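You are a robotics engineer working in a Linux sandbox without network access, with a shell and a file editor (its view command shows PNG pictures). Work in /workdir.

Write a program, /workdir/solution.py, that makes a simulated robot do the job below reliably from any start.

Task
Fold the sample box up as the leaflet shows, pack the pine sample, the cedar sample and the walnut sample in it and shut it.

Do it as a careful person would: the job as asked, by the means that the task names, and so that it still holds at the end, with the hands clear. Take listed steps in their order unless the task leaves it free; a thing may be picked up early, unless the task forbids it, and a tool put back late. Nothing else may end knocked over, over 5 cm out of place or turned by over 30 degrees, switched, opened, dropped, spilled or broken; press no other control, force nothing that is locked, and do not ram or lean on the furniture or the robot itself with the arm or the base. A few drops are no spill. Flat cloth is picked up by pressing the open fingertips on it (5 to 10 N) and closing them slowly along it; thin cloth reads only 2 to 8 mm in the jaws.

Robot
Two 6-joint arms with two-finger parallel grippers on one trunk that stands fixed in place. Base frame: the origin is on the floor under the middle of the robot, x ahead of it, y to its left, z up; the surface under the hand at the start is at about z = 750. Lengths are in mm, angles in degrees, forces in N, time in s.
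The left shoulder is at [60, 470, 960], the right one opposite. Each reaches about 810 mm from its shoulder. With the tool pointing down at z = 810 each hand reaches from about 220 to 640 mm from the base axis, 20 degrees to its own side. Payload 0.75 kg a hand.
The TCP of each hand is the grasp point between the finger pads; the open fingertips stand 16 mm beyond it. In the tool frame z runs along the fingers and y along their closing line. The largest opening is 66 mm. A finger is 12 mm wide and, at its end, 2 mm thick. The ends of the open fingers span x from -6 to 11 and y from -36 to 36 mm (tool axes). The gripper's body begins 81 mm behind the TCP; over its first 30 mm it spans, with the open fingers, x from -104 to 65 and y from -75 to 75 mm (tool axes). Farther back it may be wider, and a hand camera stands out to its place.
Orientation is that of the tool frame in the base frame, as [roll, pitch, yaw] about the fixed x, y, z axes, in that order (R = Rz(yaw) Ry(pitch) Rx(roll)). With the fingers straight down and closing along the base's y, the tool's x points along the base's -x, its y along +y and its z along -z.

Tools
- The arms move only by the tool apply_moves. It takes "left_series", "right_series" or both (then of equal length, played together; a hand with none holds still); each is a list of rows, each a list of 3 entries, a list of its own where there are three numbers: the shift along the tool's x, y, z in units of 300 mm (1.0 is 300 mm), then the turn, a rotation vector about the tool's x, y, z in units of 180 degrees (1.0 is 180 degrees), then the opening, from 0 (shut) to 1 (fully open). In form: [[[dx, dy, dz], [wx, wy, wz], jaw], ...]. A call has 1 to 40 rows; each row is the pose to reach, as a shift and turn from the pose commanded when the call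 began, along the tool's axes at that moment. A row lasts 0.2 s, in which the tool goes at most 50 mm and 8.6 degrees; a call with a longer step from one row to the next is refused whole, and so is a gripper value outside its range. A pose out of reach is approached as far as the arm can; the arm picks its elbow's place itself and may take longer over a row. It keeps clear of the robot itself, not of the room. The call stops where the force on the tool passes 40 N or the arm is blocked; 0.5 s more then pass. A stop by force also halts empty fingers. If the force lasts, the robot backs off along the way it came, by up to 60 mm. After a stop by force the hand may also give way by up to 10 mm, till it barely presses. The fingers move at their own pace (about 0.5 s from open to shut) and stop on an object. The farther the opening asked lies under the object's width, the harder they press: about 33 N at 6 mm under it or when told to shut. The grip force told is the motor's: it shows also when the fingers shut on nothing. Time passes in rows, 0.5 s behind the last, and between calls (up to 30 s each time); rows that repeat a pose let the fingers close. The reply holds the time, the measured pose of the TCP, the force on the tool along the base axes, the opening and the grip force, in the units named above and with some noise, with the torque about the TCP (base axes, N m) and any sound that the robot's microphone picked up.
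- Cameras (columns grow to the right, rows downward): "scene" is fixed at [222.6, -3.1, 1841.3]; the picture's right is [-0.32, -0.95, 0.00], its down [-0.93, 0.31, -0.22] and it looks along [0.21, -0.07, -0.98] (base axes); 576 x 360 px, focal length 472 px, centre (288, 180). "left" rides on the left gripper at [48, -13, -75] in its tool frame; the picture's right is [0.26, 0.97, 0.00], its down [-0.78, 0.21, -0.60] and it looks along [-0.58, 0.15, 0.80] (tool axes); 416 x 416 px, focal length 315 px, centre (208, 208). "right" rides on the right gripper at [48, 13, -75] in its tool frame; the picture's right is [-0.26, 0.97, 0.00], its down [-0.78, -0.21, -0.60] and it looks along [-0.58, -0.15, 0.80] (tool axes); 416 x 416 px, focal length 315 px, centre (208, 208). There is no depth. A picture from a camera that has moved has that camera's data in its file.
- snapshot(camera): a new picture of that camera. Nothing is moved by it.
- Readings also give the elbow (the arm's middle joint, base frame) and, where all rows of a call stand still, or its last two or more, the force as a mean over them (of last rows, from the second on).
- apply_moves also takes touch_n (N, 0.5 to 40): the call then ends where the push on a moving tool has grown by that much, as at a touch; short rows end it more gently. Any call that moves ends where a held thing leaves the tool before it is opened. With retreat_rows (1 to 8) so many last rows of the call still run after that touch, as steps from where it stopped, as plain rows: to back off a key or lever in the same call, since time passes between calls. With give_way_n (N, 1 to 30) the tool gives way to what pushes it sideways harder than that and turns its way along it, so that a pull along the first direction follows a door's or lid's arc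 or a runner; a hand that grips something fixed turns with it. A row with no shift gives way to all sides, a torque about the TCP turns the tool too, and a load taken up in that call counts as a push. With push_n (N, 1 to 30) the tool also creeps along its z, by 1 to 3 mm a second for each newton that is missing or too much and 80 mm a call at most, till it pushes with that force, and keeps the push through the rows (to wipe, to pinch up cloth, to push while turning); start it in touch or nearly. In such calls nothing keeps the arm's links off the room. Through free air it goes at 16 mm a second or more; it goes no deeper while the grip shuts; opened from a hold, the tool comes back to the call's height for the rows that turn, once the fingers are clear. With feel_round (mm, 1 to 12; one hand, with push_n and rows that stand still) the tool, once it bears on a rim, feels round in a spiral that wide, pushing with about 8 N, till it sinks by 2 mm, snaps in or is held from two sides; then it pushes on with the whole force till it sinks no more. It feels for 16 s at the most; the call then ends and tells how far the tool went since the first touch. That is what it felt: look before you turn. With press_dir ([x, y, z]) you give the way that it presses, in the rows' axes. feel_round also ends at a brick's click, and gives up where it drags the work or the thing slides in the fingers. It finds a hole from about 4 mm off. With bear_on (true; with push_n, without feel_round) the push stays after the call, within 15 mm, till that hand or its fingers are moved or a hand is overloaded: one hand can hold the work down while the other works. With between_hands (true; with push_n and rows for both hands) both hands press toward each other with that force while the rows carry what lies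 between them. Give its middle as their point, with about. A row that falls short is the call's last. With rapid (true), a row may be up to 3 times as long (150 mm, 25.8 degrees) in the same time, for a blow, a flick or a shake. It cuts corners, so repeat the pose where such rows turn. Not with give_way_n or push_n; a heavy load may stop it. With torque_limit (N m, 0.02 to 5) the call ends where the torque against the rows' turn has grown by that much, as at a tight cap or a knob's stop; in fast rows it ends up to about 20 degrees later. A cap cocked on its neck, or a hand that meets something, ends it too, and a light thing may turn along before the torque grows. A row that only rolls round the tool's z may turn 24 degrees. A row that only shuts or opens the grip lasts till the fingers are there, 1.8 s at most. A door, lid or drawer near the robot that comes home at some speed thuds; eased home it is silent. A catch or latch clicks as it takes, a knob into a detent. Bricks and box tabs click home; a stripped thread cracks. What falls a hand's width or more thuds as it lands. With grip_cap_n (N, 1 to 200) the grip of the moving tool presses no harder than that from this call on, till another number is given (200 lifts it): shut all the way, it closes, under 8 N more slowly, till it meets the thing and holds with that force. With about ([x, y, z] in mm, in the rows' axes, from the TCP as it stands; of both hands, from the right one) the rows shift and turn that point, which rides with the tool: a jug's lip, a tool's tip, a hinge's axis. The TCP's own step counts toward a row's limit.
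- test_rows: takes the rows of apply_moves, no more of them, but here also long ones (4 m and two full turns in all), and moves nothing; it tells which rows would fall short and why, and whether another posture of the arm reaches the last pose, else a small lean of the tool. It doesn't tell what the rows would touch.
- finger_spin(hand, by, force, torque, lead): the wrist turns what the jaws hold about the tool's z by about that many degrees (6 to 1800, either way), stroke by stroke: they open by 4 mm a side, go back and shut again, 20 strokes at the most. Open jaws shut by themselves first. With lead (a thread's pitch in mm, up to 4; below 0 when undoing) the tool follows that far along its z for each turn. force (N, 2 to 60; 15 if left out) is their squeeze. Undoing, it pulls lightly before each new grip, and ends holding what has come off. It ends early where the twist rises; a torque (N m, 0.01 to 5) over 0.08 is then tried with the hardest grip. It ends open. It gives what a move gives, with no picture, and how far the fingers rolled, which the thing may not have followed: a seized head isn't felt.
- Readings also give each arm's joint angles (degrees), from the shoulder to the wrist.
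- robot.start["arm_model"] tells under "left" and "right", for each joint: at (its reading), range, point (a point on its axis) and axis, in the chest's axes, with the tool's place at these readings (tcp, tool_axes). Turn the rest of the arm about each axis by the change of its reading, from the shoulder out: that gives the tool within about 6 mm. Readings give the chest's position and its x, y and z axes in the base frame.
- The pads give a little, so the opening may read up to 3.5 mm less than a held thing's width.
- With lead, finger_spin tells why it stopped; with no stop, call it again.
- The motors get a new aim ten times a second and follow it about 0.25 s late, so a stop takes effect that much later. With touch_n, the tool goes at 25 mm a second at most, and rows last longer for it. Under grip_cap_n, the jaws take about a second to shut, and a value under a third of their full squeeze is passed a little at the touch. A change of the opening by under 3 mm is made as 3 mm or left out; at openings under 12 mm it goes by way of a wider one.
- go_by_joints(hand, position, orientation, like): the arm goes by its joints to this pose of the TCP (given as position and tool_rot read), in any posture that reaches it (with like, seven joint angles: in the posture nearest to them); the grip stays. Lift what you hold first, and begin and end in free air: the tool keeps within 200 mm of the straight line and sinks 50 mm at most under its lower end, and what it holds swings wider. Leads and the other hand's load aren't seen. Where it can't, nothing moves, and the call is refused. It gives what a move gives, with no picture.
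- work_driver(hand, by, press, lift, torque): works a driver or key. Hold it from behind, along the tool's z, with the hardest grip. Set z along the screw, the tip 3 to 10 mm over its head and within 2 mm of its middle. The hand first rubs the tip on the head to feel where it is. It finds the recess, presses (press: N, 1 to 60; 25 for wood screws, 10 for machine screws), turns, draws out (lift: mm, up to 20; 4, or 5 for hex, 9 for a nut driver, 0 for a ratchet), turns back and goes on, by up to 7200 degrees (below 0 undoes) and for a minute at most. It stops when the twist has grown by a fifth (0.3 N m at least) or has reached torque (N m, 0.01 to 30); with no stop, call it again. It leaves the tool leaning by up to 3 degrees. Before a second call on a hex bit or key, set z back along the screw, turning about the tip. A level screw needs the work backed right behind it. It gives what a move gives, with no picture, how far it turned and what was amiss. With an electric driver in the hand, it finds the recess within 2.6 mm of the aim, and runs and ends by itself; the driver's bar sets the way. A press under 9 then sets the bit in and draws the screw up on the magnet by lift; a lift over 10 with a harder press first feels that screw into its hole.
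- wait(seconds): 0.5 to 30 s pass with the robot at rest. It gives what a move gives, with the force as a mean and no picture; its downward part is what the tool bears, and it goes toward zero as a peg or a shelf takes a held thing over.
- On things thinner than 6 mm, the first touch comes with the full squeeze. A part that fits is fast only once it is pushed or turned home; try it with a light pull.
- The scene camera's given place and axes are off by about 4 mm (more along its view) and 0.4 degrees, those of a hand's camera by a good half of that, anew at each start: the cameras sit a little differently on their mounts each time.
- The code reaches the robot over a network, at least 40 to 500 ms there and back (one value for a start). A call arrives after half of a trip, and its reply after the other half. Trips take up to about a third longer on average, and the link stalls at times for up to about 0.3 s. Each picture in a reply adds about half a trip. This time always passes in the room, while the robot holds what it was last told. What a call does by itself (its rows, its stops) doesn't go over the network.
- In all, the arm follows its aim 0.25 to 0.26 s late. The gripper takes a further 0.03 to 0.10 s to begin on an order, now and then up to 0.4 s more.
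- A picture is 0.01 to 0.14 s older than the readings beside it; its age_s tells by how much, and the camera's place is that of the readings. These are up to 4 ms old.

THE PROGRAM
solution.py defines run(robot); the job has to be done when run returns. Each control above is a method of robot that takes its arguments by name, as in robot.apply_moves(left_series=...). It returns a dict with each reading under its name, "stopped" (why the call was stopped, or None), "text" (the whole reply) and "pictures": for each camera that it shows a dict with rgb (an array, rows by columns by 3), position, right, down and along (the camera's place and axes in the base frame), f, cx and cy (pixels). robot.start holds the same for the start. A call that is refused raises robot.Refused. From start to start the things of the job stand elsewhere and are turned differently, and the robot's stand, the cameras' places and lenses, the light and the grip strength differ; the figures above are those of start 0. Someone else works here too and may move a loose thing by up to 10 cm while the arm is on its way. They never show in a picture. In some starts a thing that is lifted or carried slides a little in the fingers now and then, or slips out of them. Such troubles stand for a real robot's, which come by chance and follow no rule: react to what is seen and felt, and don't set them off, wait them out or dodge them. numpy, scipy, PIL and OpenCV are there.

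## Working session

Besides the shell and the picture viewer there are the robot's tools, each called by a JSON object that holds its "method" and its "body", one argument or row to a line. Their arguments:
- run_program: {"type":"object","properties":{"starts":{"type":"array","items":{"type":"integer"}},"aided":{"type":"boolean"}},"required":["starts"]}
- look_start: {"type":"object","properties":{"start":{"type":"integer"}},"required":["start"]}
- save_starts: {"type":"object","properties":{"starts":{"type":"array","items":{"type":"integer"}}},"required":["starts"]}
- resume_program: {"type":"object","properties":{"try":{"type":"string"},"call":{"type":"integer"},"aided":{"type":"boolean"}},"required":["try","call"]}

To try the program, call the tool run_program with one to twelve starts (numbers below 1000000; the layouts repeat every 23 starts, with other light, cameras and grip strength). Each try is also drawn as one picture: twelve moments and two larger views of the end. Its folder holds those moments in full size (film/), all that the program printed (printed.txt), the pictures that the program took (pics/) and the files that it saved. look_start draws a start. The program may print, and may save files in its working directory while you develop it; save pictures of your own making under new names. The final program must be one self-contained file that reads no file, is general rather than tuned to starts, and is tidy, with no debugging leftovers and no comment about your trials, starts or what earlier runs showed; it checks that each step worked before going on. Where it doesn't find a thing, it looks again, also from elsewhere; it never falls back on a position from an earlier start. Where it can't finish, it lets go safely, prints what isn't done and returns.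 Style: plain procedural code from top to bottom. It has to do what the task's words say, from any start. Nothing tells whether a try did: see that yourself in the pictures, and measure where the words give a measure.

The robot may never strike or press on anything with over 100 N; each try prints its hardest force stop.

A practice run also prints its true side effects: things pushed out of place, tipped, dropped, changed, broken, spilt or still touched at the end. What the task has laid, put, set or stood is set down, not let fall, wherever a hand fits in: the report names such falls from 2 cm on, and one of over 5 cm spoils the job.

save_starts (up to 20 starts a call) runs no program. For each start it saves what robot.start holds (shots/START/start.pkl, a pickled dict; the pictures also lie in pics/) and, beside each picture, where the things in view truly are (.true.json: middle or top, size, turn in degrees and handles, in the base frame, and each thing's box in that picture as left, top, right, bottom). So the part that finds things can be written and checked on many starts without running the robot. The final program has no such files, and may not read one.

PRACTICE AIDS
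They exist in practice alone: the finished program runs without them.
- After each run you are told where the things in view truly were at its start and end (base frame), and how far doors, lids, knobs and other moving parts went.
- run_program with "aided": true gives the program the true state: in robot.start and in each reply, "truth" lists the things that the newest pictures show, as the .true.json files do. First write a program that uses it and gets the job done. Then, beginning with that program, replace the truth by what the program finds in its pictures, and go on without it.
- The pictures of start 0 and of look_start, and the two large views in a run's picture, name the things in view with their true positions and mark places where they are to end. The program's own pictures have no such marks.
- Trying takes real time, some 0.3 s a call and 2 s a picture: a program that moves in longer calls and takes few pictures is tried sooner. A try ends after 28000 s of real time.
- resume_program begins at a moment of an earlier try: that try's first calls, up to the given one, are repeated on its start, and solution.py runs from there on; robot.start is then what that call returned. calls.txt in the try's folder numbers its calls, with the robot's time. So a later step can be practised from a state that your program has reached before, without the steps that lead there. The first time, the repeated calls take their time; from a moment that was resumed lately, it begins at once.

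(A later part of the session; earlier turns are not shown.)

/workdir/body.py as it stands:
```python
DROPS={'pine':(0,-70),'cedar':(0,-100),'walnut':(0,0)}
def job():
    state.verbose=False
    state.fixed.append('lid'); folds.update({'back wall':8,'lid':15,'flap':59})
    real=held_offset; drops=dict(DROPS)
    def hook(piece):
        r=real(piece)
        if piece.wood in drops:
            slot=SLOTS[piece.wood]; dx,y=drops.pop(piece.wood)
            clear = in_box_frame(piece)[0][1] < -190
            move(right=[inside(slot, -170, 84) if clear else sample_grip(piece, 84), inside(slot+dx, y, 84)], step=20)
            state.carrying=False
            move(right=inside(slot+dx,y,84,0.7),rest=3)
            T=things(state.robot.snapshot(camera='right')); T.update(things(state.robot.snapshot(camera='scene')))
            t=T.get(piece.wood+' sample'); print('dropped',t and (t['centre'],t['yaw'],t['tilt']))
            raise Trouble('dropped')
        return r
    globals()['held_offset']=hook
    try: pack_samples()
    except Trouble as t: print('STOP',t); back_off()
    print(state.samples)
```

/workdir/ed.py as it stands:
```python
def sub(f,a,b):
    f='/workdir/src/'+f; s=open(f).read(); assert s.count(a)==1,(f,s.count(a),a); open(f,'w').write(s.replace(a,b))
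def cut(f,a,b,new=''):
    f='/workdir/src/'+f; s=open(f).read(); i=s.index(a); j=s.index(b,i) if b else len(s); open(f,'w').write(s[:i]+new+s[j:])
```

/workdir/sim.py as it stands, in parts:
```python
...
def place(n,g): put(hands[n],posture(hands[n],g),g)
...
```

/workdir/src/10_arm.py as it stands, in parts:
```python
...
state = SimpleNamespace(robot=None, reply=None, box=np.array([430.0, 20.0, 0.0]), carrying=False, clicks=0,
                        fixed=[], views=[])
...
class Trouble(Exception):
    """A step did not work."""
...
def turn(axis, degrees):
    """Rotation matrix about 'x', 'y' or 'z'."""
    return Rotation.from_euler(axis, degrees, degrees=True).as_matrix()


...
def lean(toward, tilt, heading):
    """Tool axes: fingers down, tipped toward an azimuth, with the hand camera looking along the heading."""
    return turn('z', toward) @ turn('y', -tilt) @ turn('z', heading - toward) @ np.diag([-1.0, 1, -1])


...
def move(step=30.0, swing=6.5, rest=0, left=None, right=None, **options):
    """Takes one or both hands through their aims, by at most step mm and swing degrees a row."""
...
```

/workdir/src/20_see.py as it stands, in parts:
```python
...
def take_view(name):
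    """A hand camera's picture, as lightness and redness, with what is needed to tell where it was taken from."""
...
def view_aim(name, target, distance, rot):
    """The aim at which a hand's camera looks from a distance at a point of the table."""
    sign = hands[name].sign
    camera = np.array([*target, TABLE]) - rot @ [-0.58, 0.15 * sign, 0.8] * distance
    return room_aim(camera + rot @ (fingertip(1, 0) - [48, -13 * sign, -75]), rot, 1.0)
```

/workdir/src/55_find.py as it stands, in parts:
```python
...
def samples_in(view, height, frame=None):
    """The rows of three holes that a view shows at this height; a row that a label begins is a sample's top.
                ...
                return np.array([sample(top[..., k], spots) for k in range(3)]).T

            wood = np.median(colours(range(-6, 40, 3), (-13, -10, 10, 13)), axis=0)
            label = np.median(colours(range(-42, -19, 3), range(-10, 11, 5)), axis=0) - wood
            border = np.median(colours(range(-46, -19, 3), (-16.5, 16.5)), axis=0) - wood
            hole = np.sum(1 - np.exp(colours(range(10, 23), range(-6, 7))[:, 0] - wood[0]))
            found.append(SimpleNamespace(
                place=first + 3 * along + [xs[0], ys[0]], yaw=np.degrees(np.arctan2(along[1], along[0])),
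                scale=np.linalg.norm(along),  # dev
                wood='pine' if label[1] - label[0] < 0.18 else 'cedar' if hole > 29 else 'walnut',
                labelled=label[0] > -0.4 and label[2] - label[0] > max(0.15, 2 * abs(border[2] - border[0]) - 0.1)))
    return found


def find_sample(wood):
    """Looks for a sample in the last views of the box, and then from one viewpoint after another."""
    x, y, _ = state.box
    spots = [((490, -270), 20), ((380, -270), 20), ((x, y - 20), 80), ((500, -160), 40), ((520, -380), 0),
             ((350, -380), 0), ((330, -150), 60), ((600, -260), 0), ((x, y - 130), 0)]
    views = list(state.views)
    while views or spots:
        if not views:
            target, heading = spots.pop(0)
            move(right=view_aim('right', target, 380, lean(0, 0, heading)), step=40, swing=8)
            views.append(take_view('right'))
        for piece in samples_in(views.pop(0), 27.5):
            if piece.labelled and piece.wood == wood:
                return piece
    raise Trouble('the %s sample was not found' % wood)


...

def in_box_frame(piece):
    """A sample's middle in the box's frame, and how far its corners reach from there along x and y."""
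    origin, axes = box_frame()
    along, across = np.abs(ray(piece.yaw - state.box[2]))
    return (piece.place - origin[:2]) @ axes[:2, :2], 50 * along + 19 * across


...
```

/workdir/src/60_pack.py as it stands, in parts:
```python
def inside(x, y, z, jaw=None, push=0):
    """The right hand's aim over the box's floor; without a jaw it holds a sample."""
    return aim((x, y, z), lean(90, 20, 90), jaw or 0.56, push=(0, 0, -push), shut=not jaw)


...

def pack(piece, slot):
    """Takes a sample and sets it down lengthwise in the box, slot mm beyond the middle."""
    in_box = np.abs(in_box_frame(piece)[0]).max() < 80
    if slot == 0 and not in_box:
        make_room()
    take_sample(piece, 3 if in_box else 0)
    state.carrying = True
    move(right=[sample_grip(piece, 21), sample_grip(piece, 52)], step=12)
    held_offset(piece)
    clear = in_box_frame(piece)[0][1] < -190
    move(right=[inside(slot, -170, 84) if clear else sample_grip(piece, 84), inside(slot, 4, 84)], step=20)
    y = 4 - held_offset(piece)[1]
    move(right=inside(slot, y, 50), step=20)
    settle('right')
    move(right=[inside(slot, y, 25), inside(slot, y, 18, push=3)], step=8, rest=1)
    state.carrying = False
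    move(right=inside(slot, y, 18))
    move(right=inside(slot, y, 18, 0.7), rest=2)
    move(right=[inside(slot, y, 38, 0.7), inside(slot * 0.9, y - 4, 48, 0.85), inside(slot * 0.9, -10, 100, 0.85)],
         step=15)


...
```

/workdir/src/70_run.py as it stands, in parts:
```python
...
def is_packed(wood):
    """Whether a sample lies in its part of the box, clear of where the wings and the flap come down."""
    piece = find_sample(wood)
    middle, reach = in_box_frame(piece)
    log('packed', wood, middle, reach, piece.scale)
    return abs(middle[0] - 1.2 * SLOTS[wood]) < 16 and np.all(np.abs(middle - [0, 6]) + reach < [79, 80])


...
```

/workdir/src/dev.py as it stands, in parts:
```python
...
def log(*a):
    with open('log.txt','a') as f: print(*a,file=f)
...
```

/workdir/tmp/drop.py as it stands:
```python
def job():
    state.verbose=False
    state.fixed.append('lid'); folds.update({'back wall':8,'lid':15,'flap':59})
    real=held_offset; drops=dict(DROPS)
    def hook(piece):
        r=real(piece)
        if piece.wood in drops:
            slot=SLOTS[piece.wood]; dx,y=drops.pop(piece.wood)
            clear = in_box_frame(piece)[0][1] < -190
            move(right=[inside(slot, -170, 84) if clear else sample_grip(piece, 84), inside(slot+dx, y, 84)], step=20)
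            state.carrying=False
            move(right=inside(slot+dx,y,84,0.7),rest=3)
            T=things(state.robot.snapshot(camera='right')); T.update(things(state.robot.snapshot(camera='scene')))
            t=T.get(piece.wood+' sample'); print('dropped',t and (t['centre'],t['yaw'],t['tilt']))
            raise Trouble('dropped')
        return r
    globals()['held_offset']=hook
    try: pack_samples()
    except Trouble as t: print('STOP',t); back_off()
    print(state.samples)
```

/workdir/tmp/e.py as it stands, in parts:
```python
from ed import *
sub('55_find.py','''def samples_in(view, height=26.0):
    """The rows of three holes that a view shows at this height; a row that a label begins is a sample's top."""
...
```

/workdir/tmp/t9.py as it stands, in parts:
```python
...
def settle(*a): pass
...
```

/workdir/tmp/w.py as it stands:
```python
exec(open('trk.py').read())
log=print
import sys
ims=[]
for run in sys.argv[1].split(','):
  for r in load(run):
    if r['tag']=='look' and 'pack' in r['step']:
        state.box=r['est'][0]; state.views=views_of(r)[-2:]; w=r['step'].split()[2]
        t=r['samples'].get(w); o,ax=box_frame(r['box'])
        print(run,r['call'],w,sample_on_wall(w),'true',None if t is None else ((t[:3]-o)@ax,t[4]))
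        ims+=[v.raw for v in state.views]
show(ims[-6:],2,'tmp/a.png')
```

```bash
cd /workdir && sed -i 's/    for c,p,rep in r\[.shots.\]:/    for c,p,rep in r["shots"]:\n        if c=="scene": continue/' trk.py && python3 tmp/w.py 082_307 2>&1 | tail -40; cat src/dev.py | head -130; cat src/20_see.py | head -80
```

```text
wall -42 left pine False [40. -6.] 90.0 1.0
wall -42 left pine True [40. 26.] -90.0 1.0
082_307 363 pine [ 40.  -55.   45.3] true (array([ 39. , -55.3,  45. ]), np.float64(41.0))

import pickle, os
np.set_printoptions(suppress=True,precision=1,linewidth=200)
state.calls=0; state.verbose=True
import sys,traceback
def log(*a):
    with open('log.txt','a') as f: print(*a,file=f)
def trace(rows):
    r=state.reply
    extra=[l[:150] for l in r['text'].split('\n') if not l.startswith(('t:','left_','right_','chest','left joints','right joints','stops so'))]
    o,ax=box_frame(); fr=sys._getframe(1)
    while fr.f_code.co_name in('send','move','travel'): fr=fr.f_back
    out='#%d %.0fs %s'%(state.calls,r['t'],fr.f_code.co_name)
    for n,h in hands.items():
        F=np.array(r[n+'_force'])@ax
        if n not in rows and np.linalg.norm(h.aim.push)<1: continue
        t=tip_now(h,h.aim.finger)
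        out+=' | %s%s %s e%s F%s %.0f w%.1f/%.0f'%(n[0],'' if n in rows else '*',t.round().astype(int),t-(h.aim.tip-o)@ax,F.round().astype(int),np.linalg.norm(F),r[n+'_width'],r[n+'_finger_force'])
    for n in rows:
        q=np.array(r[n+'_joint angles'])[JOINTS]; L=np.degrees(hands[n].limits); m=np.minimum(q-L[:,0],L[:,1]-q)
        if (m+[0,5.5,0,0,2,0]).min()<9: extra.append('NEAR LIMIT %s %s'%(n,q))
        if np.linalg.norm(r[n+'_force'])>34: extra.append('HIGH FORCE')
    out=re.sub(' +',' ',out).replace('[ ','[')
    log(out,*extra)
    if state.verbose or [l for l in extra if 'left the tool' not in l and 'click' not in l]: print(out,*extra)
def guarded(f):
    try: f()
    except Exception as e: print('FAILED',state.calls,[x.name for x in traceback.extract_tb(e.__traceback__)][1:],repr(e)[:120])
SHOTS=[];RECS=[]
class Wrap:
    def __init__(s,r): s.r=r; s.Refused=r.Refused; s.start=r.start
    def __getattr__(s,k):
        def f(**kw):
            state.calls+=1; r=getattr(s.r,k)(**kw)
            if k=='snapshot': SHOTS.append((kw['camera'],r['pictures'][kw['camera']],{k:v for k,v in state.reply.items() if k.startswith(('left_','right_'))},r.get('truth')))
            return r
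        return f
def things(r):
    t=r.get('truth',[]); t=t['things'] if isinstance(t,dict) else t
    T={x['name'].replace('sample box ',''):x for x in t}
    if 'sample box' in T and not('back wall' in T and 'lid' in T):
        b=T['sample box'];S=state.__dict__.setdefault('seen',{});ob=[]
        for k,p in(('lid',(0,229.3,1.5)),('flap',(0,336.5,1.5)),('far wing',(101.7,233,1.5)),('near wing',(-101.7,233,1.5))):
            if NAMES[k] in T: ob.append((k,p,(np.array(T[NAMES[k]]['centre'])-b['centre'])@turn('z',b['yaw'])+[0,0,1.5],T[NAMES[k]]))
        def ms(x):
            a={'back wall':x[0],'lid':x[1]};r=[(x[0]-S.get('back wall',0))*.01,(x[1]-S.get('lid',0))*.01]
            for k,p,c,t in ob:
                r+=list((on_panel(k,p,{**a,k:t['now']})-c)[1:])
                if 'wing' in k: r+=[30*((np.degrees(np.arctan2(*(np.array(t['axis'])@turn('z',b['yaw']))[:0:-1]))-x[0]-x[1]+90)%180-90)]
            for i,k in enumerate(a):
                if k in T: r.append(50*(x[i]-T[k]['now']))
            return r
        if ob:
            x=least_squares(ms,[S.get('back wall',0),S.get('lid',0)]).x
            T.setdefault('back wall',{'now':round(x[0],1)});T.setdefault('lid',{'now':round(x[1],1)})
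    state.__dict__.setdefault('seen',{}).update({k:v['now'] for k,v in T.items() if 'now' in v})
    return T
def truth(*cams):
    T={}
    for c in cams or('scene',): T.update(things(state.robot.snapshot(camera=c)))
    b=T.get('sample box',{})
    new={''.join(w[0] for w in k.split()):round(v['now']) for k,v in T.items() if 'now' in v}
    old=state.__dict__.setdefault('told',{})
    ch={k:v for k,v in sorted(new.items()) if abs(v-old.get(k,0))>=2}; old.update(ch)
    print('  T',*[int(c) for c in b.get('centre',[])],b.get('yaw'),b.get('tilt'),' '.join('%s=%d'%kv for kv in ch.items()))
    return T
def save(tag,quiet=False):
    pickle.dump(({k:v for k,v in vars(state).items() if k not in('robot','reply')}|{'folds':folds},hands),open('state_%s.pkl'%tag,'wb'))
    if not quiet: print('SAVED',tag,'call',state.calls)
def begin(robot):
    state.robot=Wrap(robot); state.reply=robot.start
    if SAVED:
        s,h=pickle.loads(SAVED); vars(state).update(s); hands.update(h); state.verbose=True; folds.update({k:v for k,v in s.get('folds',{}).items() if k in folds})
        for x in hands.values(): vars(x.aim).setdefault('shut',False); vars(x).setdefault('in_step',False)
        if 'left_position' not in state.reply: state.reply=state.robot.wait(seconds=.5)
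    else:
        for n in('left','right'): hands[n]=make_hand(n,robot.start); adopt_pose(hands[n])
NAMES={k:k.replace('far','right').replace('near','left').replace('wing','lid wing').replace('flap','lid flap') for k in PANELS}
def true_folds(*cams):
    T={}
    for c in cams or('scene',): T.update(things(state.robot.snapshot(camera=c)))
    return {k:state.seen[v] for k,v in NAMES.items() if v in state.seen}
def true_box():
    b=things(state.robot.snapshot(camera='scene'))['sample box']; return np.array([*b['centre'][:2],b['yaw']])
def anchor(): state.anchor=state.box-true_box()
def cheat():
    state.box=true_box()+state.anchor; folds.update(true_folds())
def keep(tag,*names):
    vs=[take_view(n) for n in names]; T=true_folds('scene',*names)
    pickle.dump((vs,state.box,true_box()+state.anchor,{**folds,**T},hands),open('view_%s.pkl'%tag,'wb'))
def front(tag=''):
    T={}
    for c in('scene','left','right'): T.update(things(state.robot.r.snapshot(camera=c))); state.calls+=1
    f={k:T[v]['now'] for k,v in NAMES.items() if v in T}; b=T.get('sample box')
    a={k:f.get(k,np.nan) for k in('front wall','wall top','inner wall')}
    print('  ',tag,state.calls,*a.values(),'ears',f.get('near front ear'),f.get('far front ear'),'sides',f.get('near side'),f.get('far side'),'tab',on_panel('inner wall',(0,-201,1.5),a)[1:] if np.isfinite(list(a.values())).all() else '','moved',np.array([*b['centre'][:2],b['yaw']])+state.anchor-state.box if b else '')
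def where(panel,flat):
    T=things(state.robot.snapshot(camera='scene'))
    if NAMES[panel] in T:
        o,ax=box_frame(); print('  model-truth',panel,on_panel(panel,flat)-(T[NAMES[panel]]['centre']+np.array([*state.anchor[:2],0])-o)@ax)
def resync(*ns):
    for n in ns: adopt_aim(hands[n]); travel(n,raised(hands[n].aim,1))
def true_samples():
    T={}
    for c in('scene','right'): T.update(things(state.robot.snapshot(camera=c)))
    return {k.split()[0]:np.array([*v['centre'][:2],v['yaw']])+state.anchor*[1,1,0] for k,v in T.items() if k.endswith(' sample')}
ab=lambda k:''.join(w[0] for w in k.split())
def record(tag,share=None):
    T={}
    if tag not in('close','held','found') and 'truth' in state.robot.start: T.update(things(state.robot.r.snapshot(camera='scene'))); state.calls+=1
    for c,p,r,t in SHOTS: T.update(things({'truth':t or []}))
    f={k:T[v]['now'] for k,v in NAMES.items() if v in T}
    b=T.get('sample box'); tb=None if b is None else np.array([*b['centre'][:2],b['yaw']])
    S={k.split()[0]:np.array([*v['centre'],v['yaw'],v['tilt']]) for k,v in T.items() if k.endswith(' sample')}
    state.__dict__.setdefault('samples',{}).update(S)
    if tb is not None and tag=='look' and not hasattr(state,'anchor'): state.anchor=state.box-tb
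    RECS.append(dict(tag=tag,step=getattr(state,'step',''),call=state.calls,shots=[s[:3] for s in SHOTS],est=(state.box.copy(),dict(folds)),share=share,box=tb,folds=f,samples=S,anchor=getattr(state,'anchor',None),arms={n:(h.offset,h.mount) for n,h in hands.items()}))
    SHOTS.clear(); pickle.dump(RECS,open('recs.pkl','wb'))
    if tag!='look': return
    old=state.__dict__.setdefault('told',{})
    if 'wall top' in f and 'inner wall' in f: f={**f,'inner wall':(f['wall top']+f['inner wall'])/2}
    ch=[k for k,v in folds.items() if abs(v-old.get(k,0))>=3 or abs(v-f.get(k,v))>5]; old.update({k:folds[k] for k in ch})
    e='' if tb is None or np.all(np.abs(state.box-state.anchor-tb)<[3,3,1.2]) else 'e%s'%(state.box-state.anchor-tb).round()
    line='%d %s %.2f %d,%d,%.0f %s '%(state.calls,ab(getattr(state,'step','')),share,*state.box,e)+' '.join('%s=%d%s'%(ab(k),round(folds[k]),'(%d)'%round(f[k]) if abs(folds[k]-f.get(k,folds[k]))>3 else '') for k in ch)
    log('==',line); (share<.8 or state.verbose) and print(line); save(str(state.calls),True)
run_all=run
def run(robot):
    begin(robot); state.verbose=False; guarded(job)

# ---------------------------------------------------------------- pictures of the flat blank

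def mirrored(lines):
    return lines + [((-b[0], b[1]), (-a[0], a[1])) for a, b in lines]


def along_lines(lines):
    """Points along lines on the blank's upper face, with the normal to the right of each line."""
    points, normals = [], []
    for a, b in np.array(lines, float):
        length = np.linalg.norm(b - a)
        way = (b - a) / length
        for distance in np.linspace(2, length - 2, max(2, int(length / 3))):
            points.append([*(a + way * distance), 3.0])
            normals.append([way[1], -way[0], 0.0])
    return np.array(points), np.array(normals)


HALF_OUTLINE = [(0, -198), (81, -198), (83, -149), (88, -147), (126, -147), (135.5, -127), (137.3, -89), (137.3, 89),
                (135.5, 127), (126, 147), (84, 147), (100, 159), (125.2, 195), (125.2, 292), (83, 309), (77, 317),
                (66, 358.5), (0, 358.5)]
OUTLINE = np.array(HALF_OUTLINE + [(-x, y) for x, y in HALF_OUTLINE[::-1]])
RIMS = along_lines(mirrored([
    ((0, -198), (29, -198)), ((33, -201), (64, -201)), ((80.8, -198), (82.8, -150)), ((91, -147), (125, -147)),
    ((125.7, -146.4), (136, -126.3)), ((135.5, -126), (135.5, -91)), ((137.3, -88), (137.3, 88)),
    ((135.5, 91), (135.5, 126)), ((136, 126.3), (125.7, 146.4)), ((125, 146.8), (100, 146.8)),
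    ((125.1, 195), (125.1, 292)), ((125.5, 292), (83, 309)), ((76.9, 316.7), (65.9, 358.7)),
    ((66, 358.5), (0, 358.5))]))
CREASES = along_lines([((-80, y), (80, y)) for y in (91.6, 142.7, 315.7)] + [((-25, -91.8), (25, -91.8))] + mirrored([
    ((86.4, -85), (86.4, 85)), ((81.8, 150), (81.8, 305)), ((92, 88), (132, 88)), ((92, -87.5), (132, -87.5)),
    ((33, -84.7), (64, -84.7)), ((88.5, -140), (88.5, -95)), ((88.3, 95), (88.3, 140))]))


def take_view(name):
    """A hand camera's picture, as lightness and redness, with what is needed to tell where it was taken from."""
    hand = hands[name]
    picture = call('snapshot', camera=name)['pictures'][name]
    smooth = ndimage.gaussian_filter(picture['rgb'].astype(float), (0.8, 0.8, 0)) + 4
    light = np.log(smooth.sum(2))
    u, _, v = np.linalg.svd(np.array([picture['right'], picture['down'], picture['along']]).T)
    tcp, rot = read_pose(hand)
    return SimpleNamespace(
        hand=hand, q=read_joints(hand), width=state.reply[name + '_width'],
        place=(np.array(picture['position']) - tcp) @ rot, axes=rot.T @ u @ v,
        f=picture['f'], centre=np.array([picture['cx'], picture['cy']]) - 0.5, rgb=smooth, light=light,
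        red=np.log(smooth[..., 0] / smooth[..., 2]), clear=(light > np.percentile(light, 75) - 0.75).astype(float))


def camera_of(view, box=None, offset=None, mount=None):
    """The camera's place and axes in the box's frame."""
    offset = view.hand.offset if offset is None else offset
    mount = view.hand.mount if mount is None else mount
    tcp, rot, _, _ = forward(view.hand, view.q + offset)
    origin, axes = box_frame(box)
    return (tcp + rot @ (view.place + mount[:3]) - origin) @ axes, axes.T @ rot @ spin(mount[3:]) @ view.axes


def project(view, camera, points):
    local = (points - camera[0]) @ camera[1]
    return local[..., :2] / np.maximum(local[..., 2:], 1) * view.f + view.centre


def sample(image, pixels):
    return ndimage.map_coordinates(image, [pixels[..., 1], pixels[..., 0]], order=1)


def match_outline(view, camera, span, turns):
    """The shift and turn of the blank, from where it is thought to lie, at which its rim fits the picture best."""
    cell, n = 2.0, int(span / 2)
    xs, ys = np.arange(-230 - span, 230 + span, cell), np.arange(-250 - span, 410 + span, cell)
    grid = np.stack([*np.meshgrid(xs, ys), np.full((len(ys), len(xs)), 2.0)], -1)
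    pixels = project(view, camera, grid)
    clear = (sample(ndimage.minimum_filter(view.clear, 5), pixels) > 0.99).astype(np.float32)
    red = sample(view.red, pixels).astype(np.float32)
    mean = cv2.blur(red * clear, (13, 13)) / (cv2.blur(clear, (13, 13)) + 1e-3)
    contrast = np.clip((red - mean) / 0.06, -1, 1) * clear
    best = (-np.inf, None)
    for yaw in turns:
        inside = np.zeros(clear.shape, np.uint8)
```

```bash
cd /workdir && cat src/30_cal.py src/40_fold.py src/50_lid.py | head -450; cat ed.py
```

```text
# ---------------------------------------------------------------- finding and placing the blank

def aside(name):
    sign = hands[name].sign
    return room_aim([330, 400 * sign, 960], lean(0, 0, -20 * sign), 1.0)


def place_from(view, camera):
    """Sets the box's place so that the view, which was matched from the given camera pose, agrees with the arm."""
    seen = camera_of(view)
    yaw = np.degrees(rotvec(seen[1] @ camera[1].T)[2])
    shift = box_frame()[1] @ (seen[0] - turn('z', yaw) @ camera[0])
    start = state.box + [shift[0], shift[1], yaw]
    state.box = least_squares(lambda box: line_misses(view, camera_of(view, box), view.lines), start,
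                              loss='cauchy', f_scale=2).x


def find_blank():
    """Finds the flat blank anywhere before the robot, from another viewpoint if need be."""
    for name, target, heading in (('left', (440, 60), -80), ('left', (440, 140), -10), ('right', (440, -20), 10),
                                  ('right', (440, 40), 80)):
        move(**{name: view_aim(name, target, 420, lean(heading, 0, heading))}, step=40, swing=8)
        view = take_view(name)
        camera = lock_on_blank(view, 170, range(-60, 61, 3))
        log('blank', view.fit, state.box)
        if view.fit > 150:
            place_from(view, camera)
            return
        move(**{name: aside(name)}, step=40, swing=8)
    raise Trouble('the flat box was not found')


def calibrate():
    """Looks at the flat blank with each hand from several postures, and so learns the arms' errors.

    Tells whether the pictures agree with one another.
    """
    views = []
    for name, spot in (('left', 140), ('right', -60)):
        sign = hands[name].sign
        origin, axes = box_frame()
        target = np.clip((origin + axes[:, 1] * spot)[:2], [390, -200], [460, 200])
        for distance, toward, tilt, heading in ((330, -50, 5, -90), (280, 20, 35, -140), (280, 130, 12, -50),
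                                                (300, -50, 5, 0), (280, -110, 35, 40)):
            rot = lean(toward * sign, tilt, heading * sign)
            move(**{name: view_aim(name, target, distance, rot)}, step=40, swing=8)
            views.append(take_view(name))
            lock_on_blank(views[-1], 60, range(-12, 13, 2))
        move(**{name: aside(name)}, step=40, swing=8)
    log([int(v.fit) for v in views])
    solve_arms(views)
    for view in views:
        view.lines = find_lines(view, camera_of(view), 2.5)
    solve_arms(views)
    fits = [np.sum(np.abs(line_misses(v, camera_of(v), v.lines)) < 1) for v in views]
    log('calibration', np.array(fits))
    log([(np.degrees(h.offset), h.mount[:3], np.degrees(h.mount[3:])) for h in hands.values()], state.box)
    return np.sort(fits)[1] > 60


def slide_box(new):
    """Presses on the lid and the floor with both hands and draws the box toward a new place."""
    floor = -60 if folds['far side'] < 20 else -30

    def spots(left, right, force=0, box=None):
        return dict(left=aim((0, 200, left), lean(-70, 0, -70), 1, push=(0, 0, -force), box=box),
                    right=aim((0, floor, right), lean(70, 25, 70), 1, push=(0, 0, -force), box=box))

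    beyond = state.box + (new - state.box) / 0.8
    move(**spots(100, 100))
    move(**spots(40, 40))
    move(**spots(-2, 0, 3), step=10)
    left, right = [tip_now(hand)[2] for hand in hands.values()]
    move(**spots(left, right, 5, beyond), step=6, swing=2)
    move(**spots(100, 100, 0, beyond), step=15)
    state.box = np.array(new, float)


def place_box(place):
    """Brings the box to a place where both hands reach the parts that are folded next."""
    for slack in [(10, 12, 4)] + [(6, 6, 2.5)] * 4 + [(10, 12, 4)] * 4:
        miss = place - state.box
        if np.all(np.abs(miss) < slack):
            return
        if state.fixed:
            shift_box(place)
        else:
            slide_box(state.box + miss * min(1, 60 / np.linalg.norm(miss * [1, 1, 3])))
        look()
    raise Trouble('the box could not be slid into place')


TRAY_PLACE = np.array([416.0, 86, 0])
WING_PLACES = {1: np.array([407.0, 60, 10]), -1: np.array([410.0, 35, -14])}
PACK_PLACE = np.array([396.0, 40, 0])
SLOTS = {'pine': 38, 'cedar': -38, 'walnut': 0}


# ---------------------------------------------------------------- folding

def raised(goal, height):
    """The same aim higher up, without its push."""
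    return room_aim(goal.tip + [0, 0, height], goal.rot, goal.jaw, goal.finger, shut=goal.shut)


def pause(seconds):
    call('wait', seconds=seconds)


def hold_down(name, spot, force=14, swing=0):
    """Presses the box's floor to the table with a hand's shut fingers; swing turns the hand out of the other's way."""
    rot = lean(-90, 24, swing - 90) if name == 'left' else lean(82, 35, swing + 82)
    goal = aim((*spot, 5), rot, push=(0, 0, -6))
    move(**{name: raised(goal, 95)})
    move(**{name: [raised(goal, 10), goal]}, step=20)
    bear(name, (0, 0, -force))


def bear(name, push):
    """Makes a hand that is in touch with the box push with this force from where it is."""
    hand = hands[name]
    hand.drag[:] = 0
    adopt_aim(hand)
    move(**{name: room_aim(hand.aim.tip, hand.aim.rot, hand.aim.jaw, 0, box_frame()[1] @ push, hand.aim.shut)})


def let_off(name, height=90):
    """Takes the push off a hand and lifts it straight up from where it is."""
    hand = hands[name]
    adopt_aim(hand)
    move(**{name: [raised(hand.aim, 1), raised(hand.aim, 12), raised(hand.aim, height)]})


def rim_aim(name, crease, outward, rot):
    """For a panel that lies flat: makes aims for the outer finger by its distance out from the crease and height."""
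    axes = turn('z', outward)
    finger = 1 if rot[:, 1] @ axes[:, 0] > 0 else -1
    corner = 4.7 * abs(rot[2, 0])

    def at(out, z, push=(0, 0), jaw=1.0):
        return aim([*crease, 0] + axes @ [out, 0, z + corner], rot, jaw, finger, axes @ [push[0], 0, push[1]])

    def where():
        out, _, z = (tip_now(hands[name], finger) - [*crease, 0]) @ axes
        return np.array([out, z - corner])
    return at, where


def prise(name, at, where, length, push, lift, top):
    """Lifts a panel that lies flat by the friction on its edge, so that it stays a little off the table."""
    def on_edge(angle):
        along, across = ray(angle)
        return at(*(along * length - across * 2), -push * along + across * lift * min(1, angle / 33))

    move(**{name: at(length + 8, 85)})
    move(**{name: [at(length + 8, 10), at(length + 8, 0, (0, -4))]}, step=20)
    move(**{name: [at(length, 0, (-4, -4)), at(length, 0, (-push, -3))]}, step=4, rest=1)
    move(**{name: [on_edge(angle) for angle in np.linspace(5, top, 9)]}, rest=15)
    log('rim', where(), np.hypot(*where()))
    move(**{name: [at(*(ray(top * 0.7)[0] * length), (-4, 0)), at(length + 3, 20), at(length + 9, 12)]}, step=8)


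def fold_side(side):
    """Raises the far (1) or near (-1) side and folds it over so far that it springs back to upright."""
    line, tilt = (5, 31) if side == 1 else (-25, 12)
    crease, outward = (86.5 * side, line), 90 - 90 * side
    at, where = rim_aim('left', crease, outward, turn('y', 13 * side) @ lean(-90, tilt, -90))
    over = rim_aim('left', crease, outward, turn('y', 10 * side) @ lean(-90, 33, -90))[0]

    def behind(angle):
        along, across = ray(angle)
        place = [0, 1.5] - across * 1.5 + (along * 51 - ray(76)[0] * 10 if angle < 76 else along * 41)
        push = ray(max(150, 90 + angle))[0] * np.interp(angle, [125, 150], [3, 10])
        return (at if angle < 85 else over)(*place, push, np.interp(angle, [50, 110], [1, 0.55]))

    move(left=aim((140 * side, 130, 110), lean(-90, tilt - 5, -90), 1))
    hold_down('right', (-40 if side == 1 else 46, line), swing=20 if side == 1 else 0)
    bear('right', (5 * side, 0, -21))
    if folds[SIDES[side] + ' side'] < 14:
        prise('left', at, where, 51, 13, 7, 38)
    else:
        move(left=[at(59, 90), at(59, 12)], step=20)
    move(left=[at(59, 0, (0, -2)), at(49, 0, (-3, -1))], step=6)
    angle = 158
    move(left=[behind(a) for a in np.linspace(16, angle, 18)])
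    for _ in range(4):
        out, z = where()
        reached = np.degrees(np.arctan2(z - 1.5, out) + 1.5 / np.hypot(out, z))
        log('angle', angle, reached)
        if reached > 154.5 + 1.5 * side:
            break
        angle += min(158 + 1.5 * side - reached, 8)
        move(left=behind(angle))
    pause(7)
    move(left=[over(-20, 38, jaw=0.55), over(-5, 44, jaw=0.55), over(12, 46, jaw=0.55), at(14, 90, jaw=0.55)], step=12)
    let_off('right')


def side_grip(name, side, jaw=None, z=22, roll=1):
    """A hand's aim for holding a side upright from above. At the near side it is rolled round, to leave room."""
    toward = -90 * hands[name].sign
    tilt = {('left', 1): 30, ('left', -1): 19, ('right', 1): 35, ('right', -1): 22}[name, side]
    rot = turn('y', 1 if side == 1 else -4) @ lean(toward, tilt, toward * side * roll)
    out = 25 * np.cos(np.radians(folds[SIDES[side] + ' side'])) if jaw else 2
    y = 46 if name == 'left' else -76 if folds[SIDES[side] + ' front ear'] < 30 else -46
    return aim((side * (86.5 + out), y, z), rot, jaw or 0.045, shut=not jaw)


def take_side(name, side):
    """Takes hold of a side and presses the box down by it."""
    if side == -1:
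        move(**{name: side_grip(name, side, 0.65, 150, 0)}, swing=8)
    move(**{name: side_grip(name, side, 0.65, 95)}, swing=8)
    move(**{name: side_grip(name, side, 0.65)}, step=20)
    settle(name)
    move(**{name: side_grip(name, side)}, rest=2)
    check_grip(name)
    bear(name, (0, 0, -14))


def check_grip(name):
    if not 0.7 < state.reply[name + '_width'] < 14:
        raise Trouble('the %s hand missed the card' % name)


def leave_side(name, side):
    bear(name, (0, 0, 0))
    move(**{name: side_grip(name, side, 0.5)}, rest=2)
    move(**{name: side_grip(name, side, 0.5, 95)}, step=20)


def fold_ear(side, end):
    """Holds a side upright, and pushes its back (1) or front (-1) ear in so far that it springs back to square."""
    name, holder = ('left', 'right')[::end]
    wall, ear = SIDES[side] + ' side', '%s %s ear' % (SIDES[side], ENDS[end])
    tilt = {(1, 1): 22, (-1, 1): 7, (1, -1): 32, (-1, -1): 16}[side, end]
    rot = lean(-90 * end, tilt, -90 * end)
    outer = 1 if rot[0, 1] * side > 0 else -1

    def behind(angle, gap):
        rolled = turn('y', side * np.interp(angle, [50, 120], [14, -5])) @ rot
        place = on_panel(ear, (np.interp(angle, [45, 110], [99, 116]) * side, 127 * end, -gap), angle)
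        return aim(place, rolled, np.interp(angle, [100, 135], [0.8, 0]), outer)

    take_side(holder, side)
    folds[wall] = 86
    move(**{name: raised(behind(folds[ear], 14), 70)})
    move(**{name: behind(folds[ear], 14)}, step=20)
    move(**{name: [behind(a, np.interp(a, [0, 90], [0, 5])) for a in np.linspace(folds[ear], 158, 15)]})
    pause(7)
    away = [aim(on_panel(ear, (116 * side, 127 * end, -gap), angle), rot) for angle, gap in ((110, 6), (75, 10))]
    move(**{name: [behind(140, 5), *away, raised(away[-1], 60)]}, step=15)
    leave_side(holder, side)


def astride(inside, outside, push=(0, 0)):
    """The right hand's aim with one fingertip inside the front wall and one outside, each given as (y, z)."""
    span = np.subtract(inside, outside)
    tilt = np.degrees(np.arctan2(span[1], span[0]))
    rot = turn('x', tilt) @ lean(0, np.interp(tilt, [0, 20], [13, 0]), 0)
    return aim((0, *inside), rot, min(1, np.hypot(*span) / OPENING), 1, (0, *push))


def raise_front():
    """Takes the inner wall by its faces, and lifts the front wall by it."""
    at, where = rim_aim('right', (0, -146), -90, lean(90, 16, 0))
    hold_down('left', (0, 68))
    bear('left', (0, -4, -20))
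    prise('right', at, where, 52, 10, 5, 60)

    def under(wall, bend, jaw, lift=0, shut=False):
        place = on_panel('inner wall', (0, -165, 0), {'front wall': wall, 'inner wall': bend / 2})
        push = lift * np.array([0, *ray(90 - wall)[0]])
        return aim(place, lean(90, max(15, 90 - wall - bend), 0), jaw, -1, push, shut)

    rot = lean(90, 35, 0)
    move(right=[aim((0, -210, 7), rot, 0.7, -1), aim((0, -170, 8), rot, 0.7, -1), under(0, 55, 0.7)], step=10)
    move(right=under(0, 55, 0.3))
    move(right=under(0, 55, 0.045, shut=True), rest=2)
    check_grip('right')
    move(right=[under(a, min(55, 75 - a), 0.045, 4, True) for a in range(5, 46, 5)])
    move(right=under(45, 30, 0.6, 2), rest=1)
    move(right=[under(a, 30, 1, 2) for a in (55, 65, 75)] + [under(86, 30, 1, 1), under(88, 55, 1, 1)], step=8)
    pause(5)
    move(right=[under(70, 40, 1)] + [aim((0, -135, z), lean(90, 15, 0), 1, -1) for z in (75, 125)], step=15)
    let_off('left')


def roll_front():
    """Rolls the inner wall over the ears and draws it in against them."""
    rot = lean(90, 25, 0)
    if folds['inner wall'] < 35:
        move(right=[aim((0, y, z), rot, 1, 1) for y, z in ((-172, 125), (-172, 70))])
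        move(right=[aim((0, y, z), rot, 1, 1, (0, 1, -1))
                    for y, z in ((-138, 62), (-118, 69), (-100, 74), (-86, 75), (-74, 72))], step=8)
        move(right=[aim((0, y, z), rot, 1, 1, (0, 0, -3)) for y, z in ((-67, 64), (-63, 54))], step=6)
        move(right=astride((-61, 44), (-104, 24), (0, -4)), step=6)
    else:
        move(right=[astride((-130, 150), (-175, 102)), astride((-112, 95), (-157, 47))])
        move(right=[astride((-88, 76), (-131, 26)), astride((-54, 74), (-97, 24), (2, 0)),
                    astride((-50, 58), (-96, 22), (2, -2)), astride((-57, 42), (-96, 21), (0, -3))], step=8)
    move(right=[astride((-63, 31), (-97, 20), (-1, -5)), astride((-66, 18), (-97, 18), (0, -3)),
                astride((-63, 9), (-99, 14), (0, -1))], step=5, rest=1)
    move(right=[astride((-72, 10), (-97, 13)), astride((-80, 11), (-95, 13))], step=4, rest=1)


def lock_front():
    """Rolls the front wall over, draws the tabs into their slots with a light pinch, and presses them home."""
    def pinch(z, force=0):
        return aim((0, -88, z), lean(0, 13, 0), 0.14, 0, (0, 0, -force), True)

    hold_down('left', (0, 74), 20)
    roll_front()
    move(right=pinch(16), rest=2)
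    move(right=pinch(16), rest=5, grip_cap_n=8)
    move(right=[pinch(14, 8), pinch(11, 10)], step=2, rest=2)
    log('clicks', state.clicks)
    let_off('left', 75)
    move(right=astride((-74, 14), (-102, 14)), rest=2, grip_cap_n=200)
    move(right=[astride((-60, 40), (-112, 34)), astride((-60, 100), (-120, 80))], step=15)
    press_home(-84, 21)


def press_home(y, force):
    """Presses on the box's top near its front: on the rolled wall, or on the lid behind it."""
    top = aim((0, y, 54), lean(0, 15, 90), push=(0, 0, -4))
    move(right=[raised(top, 60), raised(top, 12)], swing=8)
    settle('right')
    move(right=top, step=4)
    bear('right', (0, 0, -force))
    pause(7)
    let_off('right', 50)


def front_grip(tip=0, jaw=None, box=None, height=0, press=10):
    """The right hand's aim for holding the front wall, with the box tipped forward about that wall's foot."""
    tipped, foot = turn('x', tip), np.array([0, -93, 0])
    return aim(foot + tipped @ [0, 5, 20 + height], tipped @ turn('x', height / 8) @ lean(0, 12, 0), jaw or 0.12, 0,
               (0, 0, 0 if jaw else -press), not jaw, box)


def take_front():
    """Takes hold of the front wall with the right hand."""
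    move(right=front_grip(jaw=0.5, height=50))
    move(right=front_grip(jaw=0.5), step=20)
    settle('right')
    move(right=front_grip(), rest=2)
    check_grip('right')


def leave_front():
    move(right=front_grip(press=0))
    move(right=front_grip(jaw=0.5), rest=2)
    move(right=front_grip(jaw=0.5, height=50))


def raise_lid():
    """Tips the box forward, gets a finger under the lid and pushes it up with the back wall."""
    rot = lean(-90, 45, -90)

    def behind(angle, radius=245):
        return aim((0, *([91.5, 4] + ray(angle)[0] * radius)), rot)

    def over(angle):
        return aim(on_panel('lid', (0, 295, -2), {'back wall': 90, 'lid': angle}), rot)

    take_front()
    move(left=[aim((0, 375, 60), rot), aim((0, 375, 7), rot)])
    move(right=[front_grip(a) for a in (4, 8)], rest=2)
    move(left=[behind(1), behind(8)], step=12)
    move(left=[behind(a) for a in (14, 20)], right=[front_grip(4), front_grip()])
    move(left=[behind(a) for a in range(28, 85, 8)] + [over(a) for a in range(5, 41, 5)])
    pause(5)
    move(left=[over(a) for a in (30, 20, 10)] + [behind(a) for a in range(84, 45, -8)] + [behind(45, 300)])
    move(left=behind(60, 380))
    leave_front()


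def wing_grip(side, angle, rise, slant, jaw=None, back=0):
    """The left hand's aim for holding the far (1) or near (-1) wing by its faces, from the lid's free end."""
    wing = 'far wing' if side == 1 else 'near wing'
    angles = {**folds, wing: angle, 'back wall': folds['back wall'] + rise}
    z = -np.array([side * np.sin(np.radians(slant)), np.cos(np.radians(slant)), 0])
    x = np.cross(z, [0, 0, 1])
    rot = panel_frame(wing, angles)[1] @ np.array([x, np.cross(z, x), z]).T
    return aim(on_panel(wing, [side * 116.6, 272 + back, 1.5], angles), rot, jaw or 0.045, shut=not jaw)


def fold_wing(side):
    """Takes a wing by its faces and twists it in so far that it springs back to square."""
    rise = (58 if side == 1 else 50) - folds['back wall'] - folds['lid']
    now = folds[SIDES[side] + ' wing']

    def grip(angle, jaw=None, back=0):
        return wing_grip(side, angle, rise * (angle - now) / (150 - now), 30 if side == 1 else 27, jaw, back)

    take_front()
    move(left=[raised(grip(max(45, now), 0.6, 130), 30), grip(max(45, now), 0.6, 110), grip(now, 0.6, 50)])
    move(left=grip(now, 0.6), step=15)
    settle('left')
    move(left=grip(now), rest=2)
    check_grip('left')
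    move(left=[grip(a) for a in np.linspace(now, 155, 20)[1:]])
    pause(6)
    move(left=[grip(135), grip(110)])
    move(left=grip(100, 0.5), rest=2)
    move(left=grip(95, 0.5, 50), step=15)
    move(left=grip(70, 0.5, 130))
    leave_front()


def fold_flap():
    """Takes the flap by its faces and folds it to square; it is to stay springy, since that holds the lid shut."""
    def grip(angle, low, jaw=None, back=0):
        wall, lid = folds['back wall'] * (1 - low) + 8 * low, folds['lid'] * (1 - low) + 6 * low
        return aim(on_panel('flap', (0, 330 + back, 1.5), {'back wall': wall, 'lid': lid, 'flap': angle}),
                   lean(-90, 90 - wall - lid - angle, 0), jaw or 0.045, 0, shut=not jaw)

    now = max(0, folds['flap'])
    take_front()
    move(left=[raised(grip(max(20, now), 0, 0.7, 90), 30), grip(max(10, now), 0, 0.7, 80), grip(now, 0, 0.7, 45)])
    move(left=grip(now, 0, 0.7), step=15)
    move(left=grip(now, 0), rest=2)
    check_grip('left')
    move(left=[grip(now + (108 - now) * share, share) for share in np.linspace(0, 1, 10)])
    pause(6)
    move(left=[grip(a, (108 - a) / -48 + 1) for a in (92, 76, 60)])
    move(left=grip(60, 0, 0.7), rest=2)
    move(left=grip(60, 0, 0.7, 70))
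    leave_front()
    press_home(-84, 21)


def shift_box(new):
    """Takes the box by its front wall and draws it to a new place."""
    take_front()
    move(right=[front_grip(press=1), front_grip(box=new, press=1)], step=12, swing=3)
    move(right=front_grip(box=new))
    state.box = np.array(new, float)
    leave_front()
def sub(f,a,b):
    f='/workdir/src/'+f; s=open(f).read(); assert s.count(a)==1,(f,s.count(a),a); open(f,'w').write(s.replace(a,b))
def cut(f,a,b,new=''):
    f='/workdir/src/'+f; s=open(f).read(); i=s.index(a); j=s.index(b,i) if b else len(s); open(f,'w').write(s[:i]+new+s[j:])
```

```bash
cd /workdir && cp -r src bak/src082 && python3 - <<'E'
from ed import *
cut('55_find.py','def find_sample(wood):','def in_box_frame','''def samples_on_wall(view):
    """The samples that lean or rest on the front wall; perch is their middle in the box's frame."""
    found = []
    for pitch, edge, lowest, highest in ((-42, -83, 0, 52), (42, -93, -52, 0), (0, -88, -10, 10)):
        origin, axes = np.array([0, edge, 53.0]), turn('x', pitch)
        for piece in samples_in(view, 26, (origin, axes)):
            if lowest < piece.place[1] < highest and abs(piece.place[0]) < 75:
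                piece.perch = origin + axes @ [*piece.place, 13]
                found.append(piece)
    return found


def find_sample(wood):
    """Looks for a sample in the last views of the box, and then from one viewpoint after another."""
    x, y, _ = state.box
    spots = [((490, -270), 20), ((380, -270), 20), ((x, y - 20), 80), ((500, -160), 40), ((520, -380), 0),
             ((350, -380), 0), ((330, -150), 60), ((600, -260), 0), ((x, y - 130), 0)]
    seen = [piece for view in state.views for piece in samples_in(view, 27.5) + samples_on_wall(view)]
    while True:
        seen = [piece for piece in seen if piece.labelled and piece.wood == wood]
        log('seen', [(p.place, p.yaw, round(p.scale, 2), p.perch) for p in seen])
        if seen:
            return min(seen, key=lambda piece: round(abs(piece.scale - 1), 1))
        if not spots:
            raise Trouble('the %s sample was not found' % wood)
        target, heading = spots.pop(0)
        move(right=view_aim('right', target, 380, lean(0, 0, heading)), step=40, swing=8)
        seen = samples_in(take_view('right'), 27.5)


''')
sub('55_find.py',"scale=np.linalg.norm(along),  # dev","scale=np.linalg.norm(along), perch=None,")
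sub('60_pack.py','''def pack(piece, slot):
    """Takes a sample and sets it down lengthwise in the box, slot mm beyond the middle."""
''','''def lay_flat(x, y, z):
    """Takes a sample off the front wall and presses it down flat, on the side to which it leans."""
    spot = 4 if y > -95 else -175
    move(right=[inside(x, y - 20, z + 70, 0.85), inside(x, y - 8, z + 25, 0.85)], step=20)
    settle('right')
    move(right=inside(x, y, z, 0.85), step=10)
    move(right=inside(x, y, z), rest=2)
    move(right=[inside(x, y, z + 12), inside(x, spot, z + 12)], step=12)
    move(right=[inside(x, spot, 45), inside(x, spot, 16, push=8)], step=5, rest=2)
    move(right=inside(x, spot, 18))
    move(right=inside(x, spot, 18, 0.7), rest=2)
    move(right=[inside(x, spot, 38, 0.7), inside(x, spot - 10, 100, 0.8)], step=15)


def pack(piece, slot):
    """Takes a sample and sets it down lengthwise in the box, slot mm beyond the middle."""
    if piece.perch is not None:
        return lay_flat(*piece.perch)
''')
sub('70_run.py','''    middle, reach = in_box_frame(piece)
''','''    if piece.perch is not None:
        return False
    middle, reach = in_box_frame(piece)
''')
E
(echo "DROPS={'pine':(0,-70),'cedar':(0,-112),'walnut':(0,-60)}"; cat tmp/drop.py) > body.py; python3 mk.py runs/080_start307/state_339.pkl
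```

```text
(no output)
```

{"method": "resume_program", "body": {
  "try": "080_start307",
  "call": 339,
  "aided": true
}}

```text
start 307: the program ran to its end; ended at 939 s after 88 calls; force stops 0; side effects: cedar sample was let fall 4 cm into its place; picture: runs/083_start307/film.png
truly, at the start (base frame, mm): sample box middle [452.0, 20.0, 751.0], turned 0.0 degrees; pine sample middle [316.0, -282.0, 763.0], turned -103.0 degrees; sample box inside top [452.0, 22.0, 753.0], turned 0.0 degrees; cedar sample middle [440.0, -281.0, 763.0], turned -108.0 degrees; walnut sample middle [534.0, -278.0, 763.0], turned -90.0 degrees; sample box inner wall middle [451.0, -154.0, 751.0], turned to 0.0 degrees (shut 90.0, open 0.0); sample box left side middle [340.0, 21.0, 751.0], turned to 0.0 degrees (shut 90.0, open 0.0); sample box wall top middle [451.0, -126.0, 751.0], turned to -0.0 degrees (shut 90.0, open 0.0); sample box left back ear middle [340.0, 137.0, 751.0], turned to 0.0 degrees (shut 90.0, open 0.0); sample box front wall middle [451.0, -97.0, 751.0], turned to -0.0 degrees (shut 90.0, open 0.0); sample box left front ear middle [339.0, -97.0, 751.0], turned to -0.0 degrees (shut 90.0, open 0.0); sample box back wall middle [452.0, 137.0, 751.0], turned to -0.0 degrees (shut 90.0, open 0.0); sample box right front ear middle [563.0, -98.0, 751.0], turned to -0.0 degrees (shut 90.0, open 0.0); sample box left lid wing middle [351.0, 253.0, 751.0], turned to 0.0 degrees (shut 90.0, open 0.0); sample box lid middle [453.0, 249.0, 751.0], turned to 0.0 degrees (shut 90.0, open 0.0); sample box right side middle [564.0, 19.0, 751.0], turned to 0.0 degrees (shut 90.0, open 0.0)
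truly, at the end (base frame, mm): sample box middle [400.0, 34.0, 751.0], turned 0.0 degrees; pine sample middle [440.0, 37.0, 766.0], turned -91.0 degrees; sample box inside top [400.0, 35.0, 753.0], turned 0.0 degrees; cedar sample middle [369.0, -98.0, 791.0], turned -94.0 degrees; walnut sample middle [534.0, -278.0, 763.0], turned -90.0 degrees; sample box wall top middle [400.0, -55.0, 803.0], turned to 89.1 degrees (shut 90.0, open 0.0); sample box front wall middle [400.0, -58.0, 777.0], turned to 89.4 degrees (shut 90.0, open 0.0); sample box inner wall middle [400.0, -51.0, 777.0], turned to 90.1 degrees (shut 90.0, open 0.0); sample box lid flap middle [399.0, 339.0, 845.0], turned to 59.2 degrees (shut 90.0, open 0.0); sample box left lid wing middle [317.0, 251.0, 811.0], turned to 89.0 degrees (shut 90.0, open 0.0); sample box right side middle [487.0, 34.0, 777.0], turned to 89.1 degrees (shut 90.0, open 0.0); sample box left side middle [313.0, 33.0, 777.0], turned to 89.9 degrees (shut 90.0, open 0.0); sample box lid middle [399.0, 256.0, 791.0], turned to 14.6 degrees (shut 90.0, open 0.0); sample box right lid wing middle [481.0, 252.0, 811.0], turned to 89.6 degrees (shut 90.0, open 0.0); sample box right back ear middle [458.0, 121.0, 777.0], turned to 92.0 degrees (shut 90.0, open 0.0); sample box left back ear middle [341.0, 120.0, 777.0], turned to 93.6 degrees (shut 90.0, open 0.0)
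truly, parts that move: sample box inner wall turns from 90 (shut) to 0 (open) degrees: 0 at the start, 0 to 90.1 on the way, 90.1 at the end; sample box left side turns from 90 (shut) to 0 (open) degrees: 0 at the start, 0 to 89.9 on the way, 89.9 at the end; sample box wall top turns from 90 (shut) to 0 (open) degrees: -0 at the start, -0 to 89.1 on the way, 89.1 at the end; sample box left back ear turns from 90 (shut) to 0 (open) degrees: 0 at the start, 0 to 93.6 on the way, 93.6 at the end; sample box front wall turns from 90 (shut) to 0 (open) degrees: -0 at the start, -0 to 89.4 on the way, 89.4 at the end; sample box left front ear turns from 90 (shut) to 0 (open) degrees: -0 at the start, -0 to -0 on the way, -0 at the end; sample box back wall turns from 90 (shut) to 0 (open) degrees: -0 at the start, -0 to 8 on the way, 7.7 at the end; sample box right front ear turns from 90 (shut) to 0 (open) degrees: -0 at the start, -0 to -0 on the way, -0 at the end
dropped ([438.0, -5.0, 791.0], -95.0, 33)
packing the pine sample: dropped
dropped ([369.0, -98.0, 791.0], -94.0, 37)
packing the cedar sample: dropped
packing the cedar sample: the cedar sample is not where it should be
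packing the cedar sample: the cedar sample is not where it should be
packing the cedar sample: the cedar sample is not where it should be
packing the cedar sample: the cedar sample is not where it should be
STOP packing the cedar sample did not work
{'pine': array([440.,  37., 766., -91.,   0.]), 'cedar': array([369., -98., 791., -94.,  37.]), 'walnut': array([ 534., -278.,  763.,  -90.,    0.])}
```

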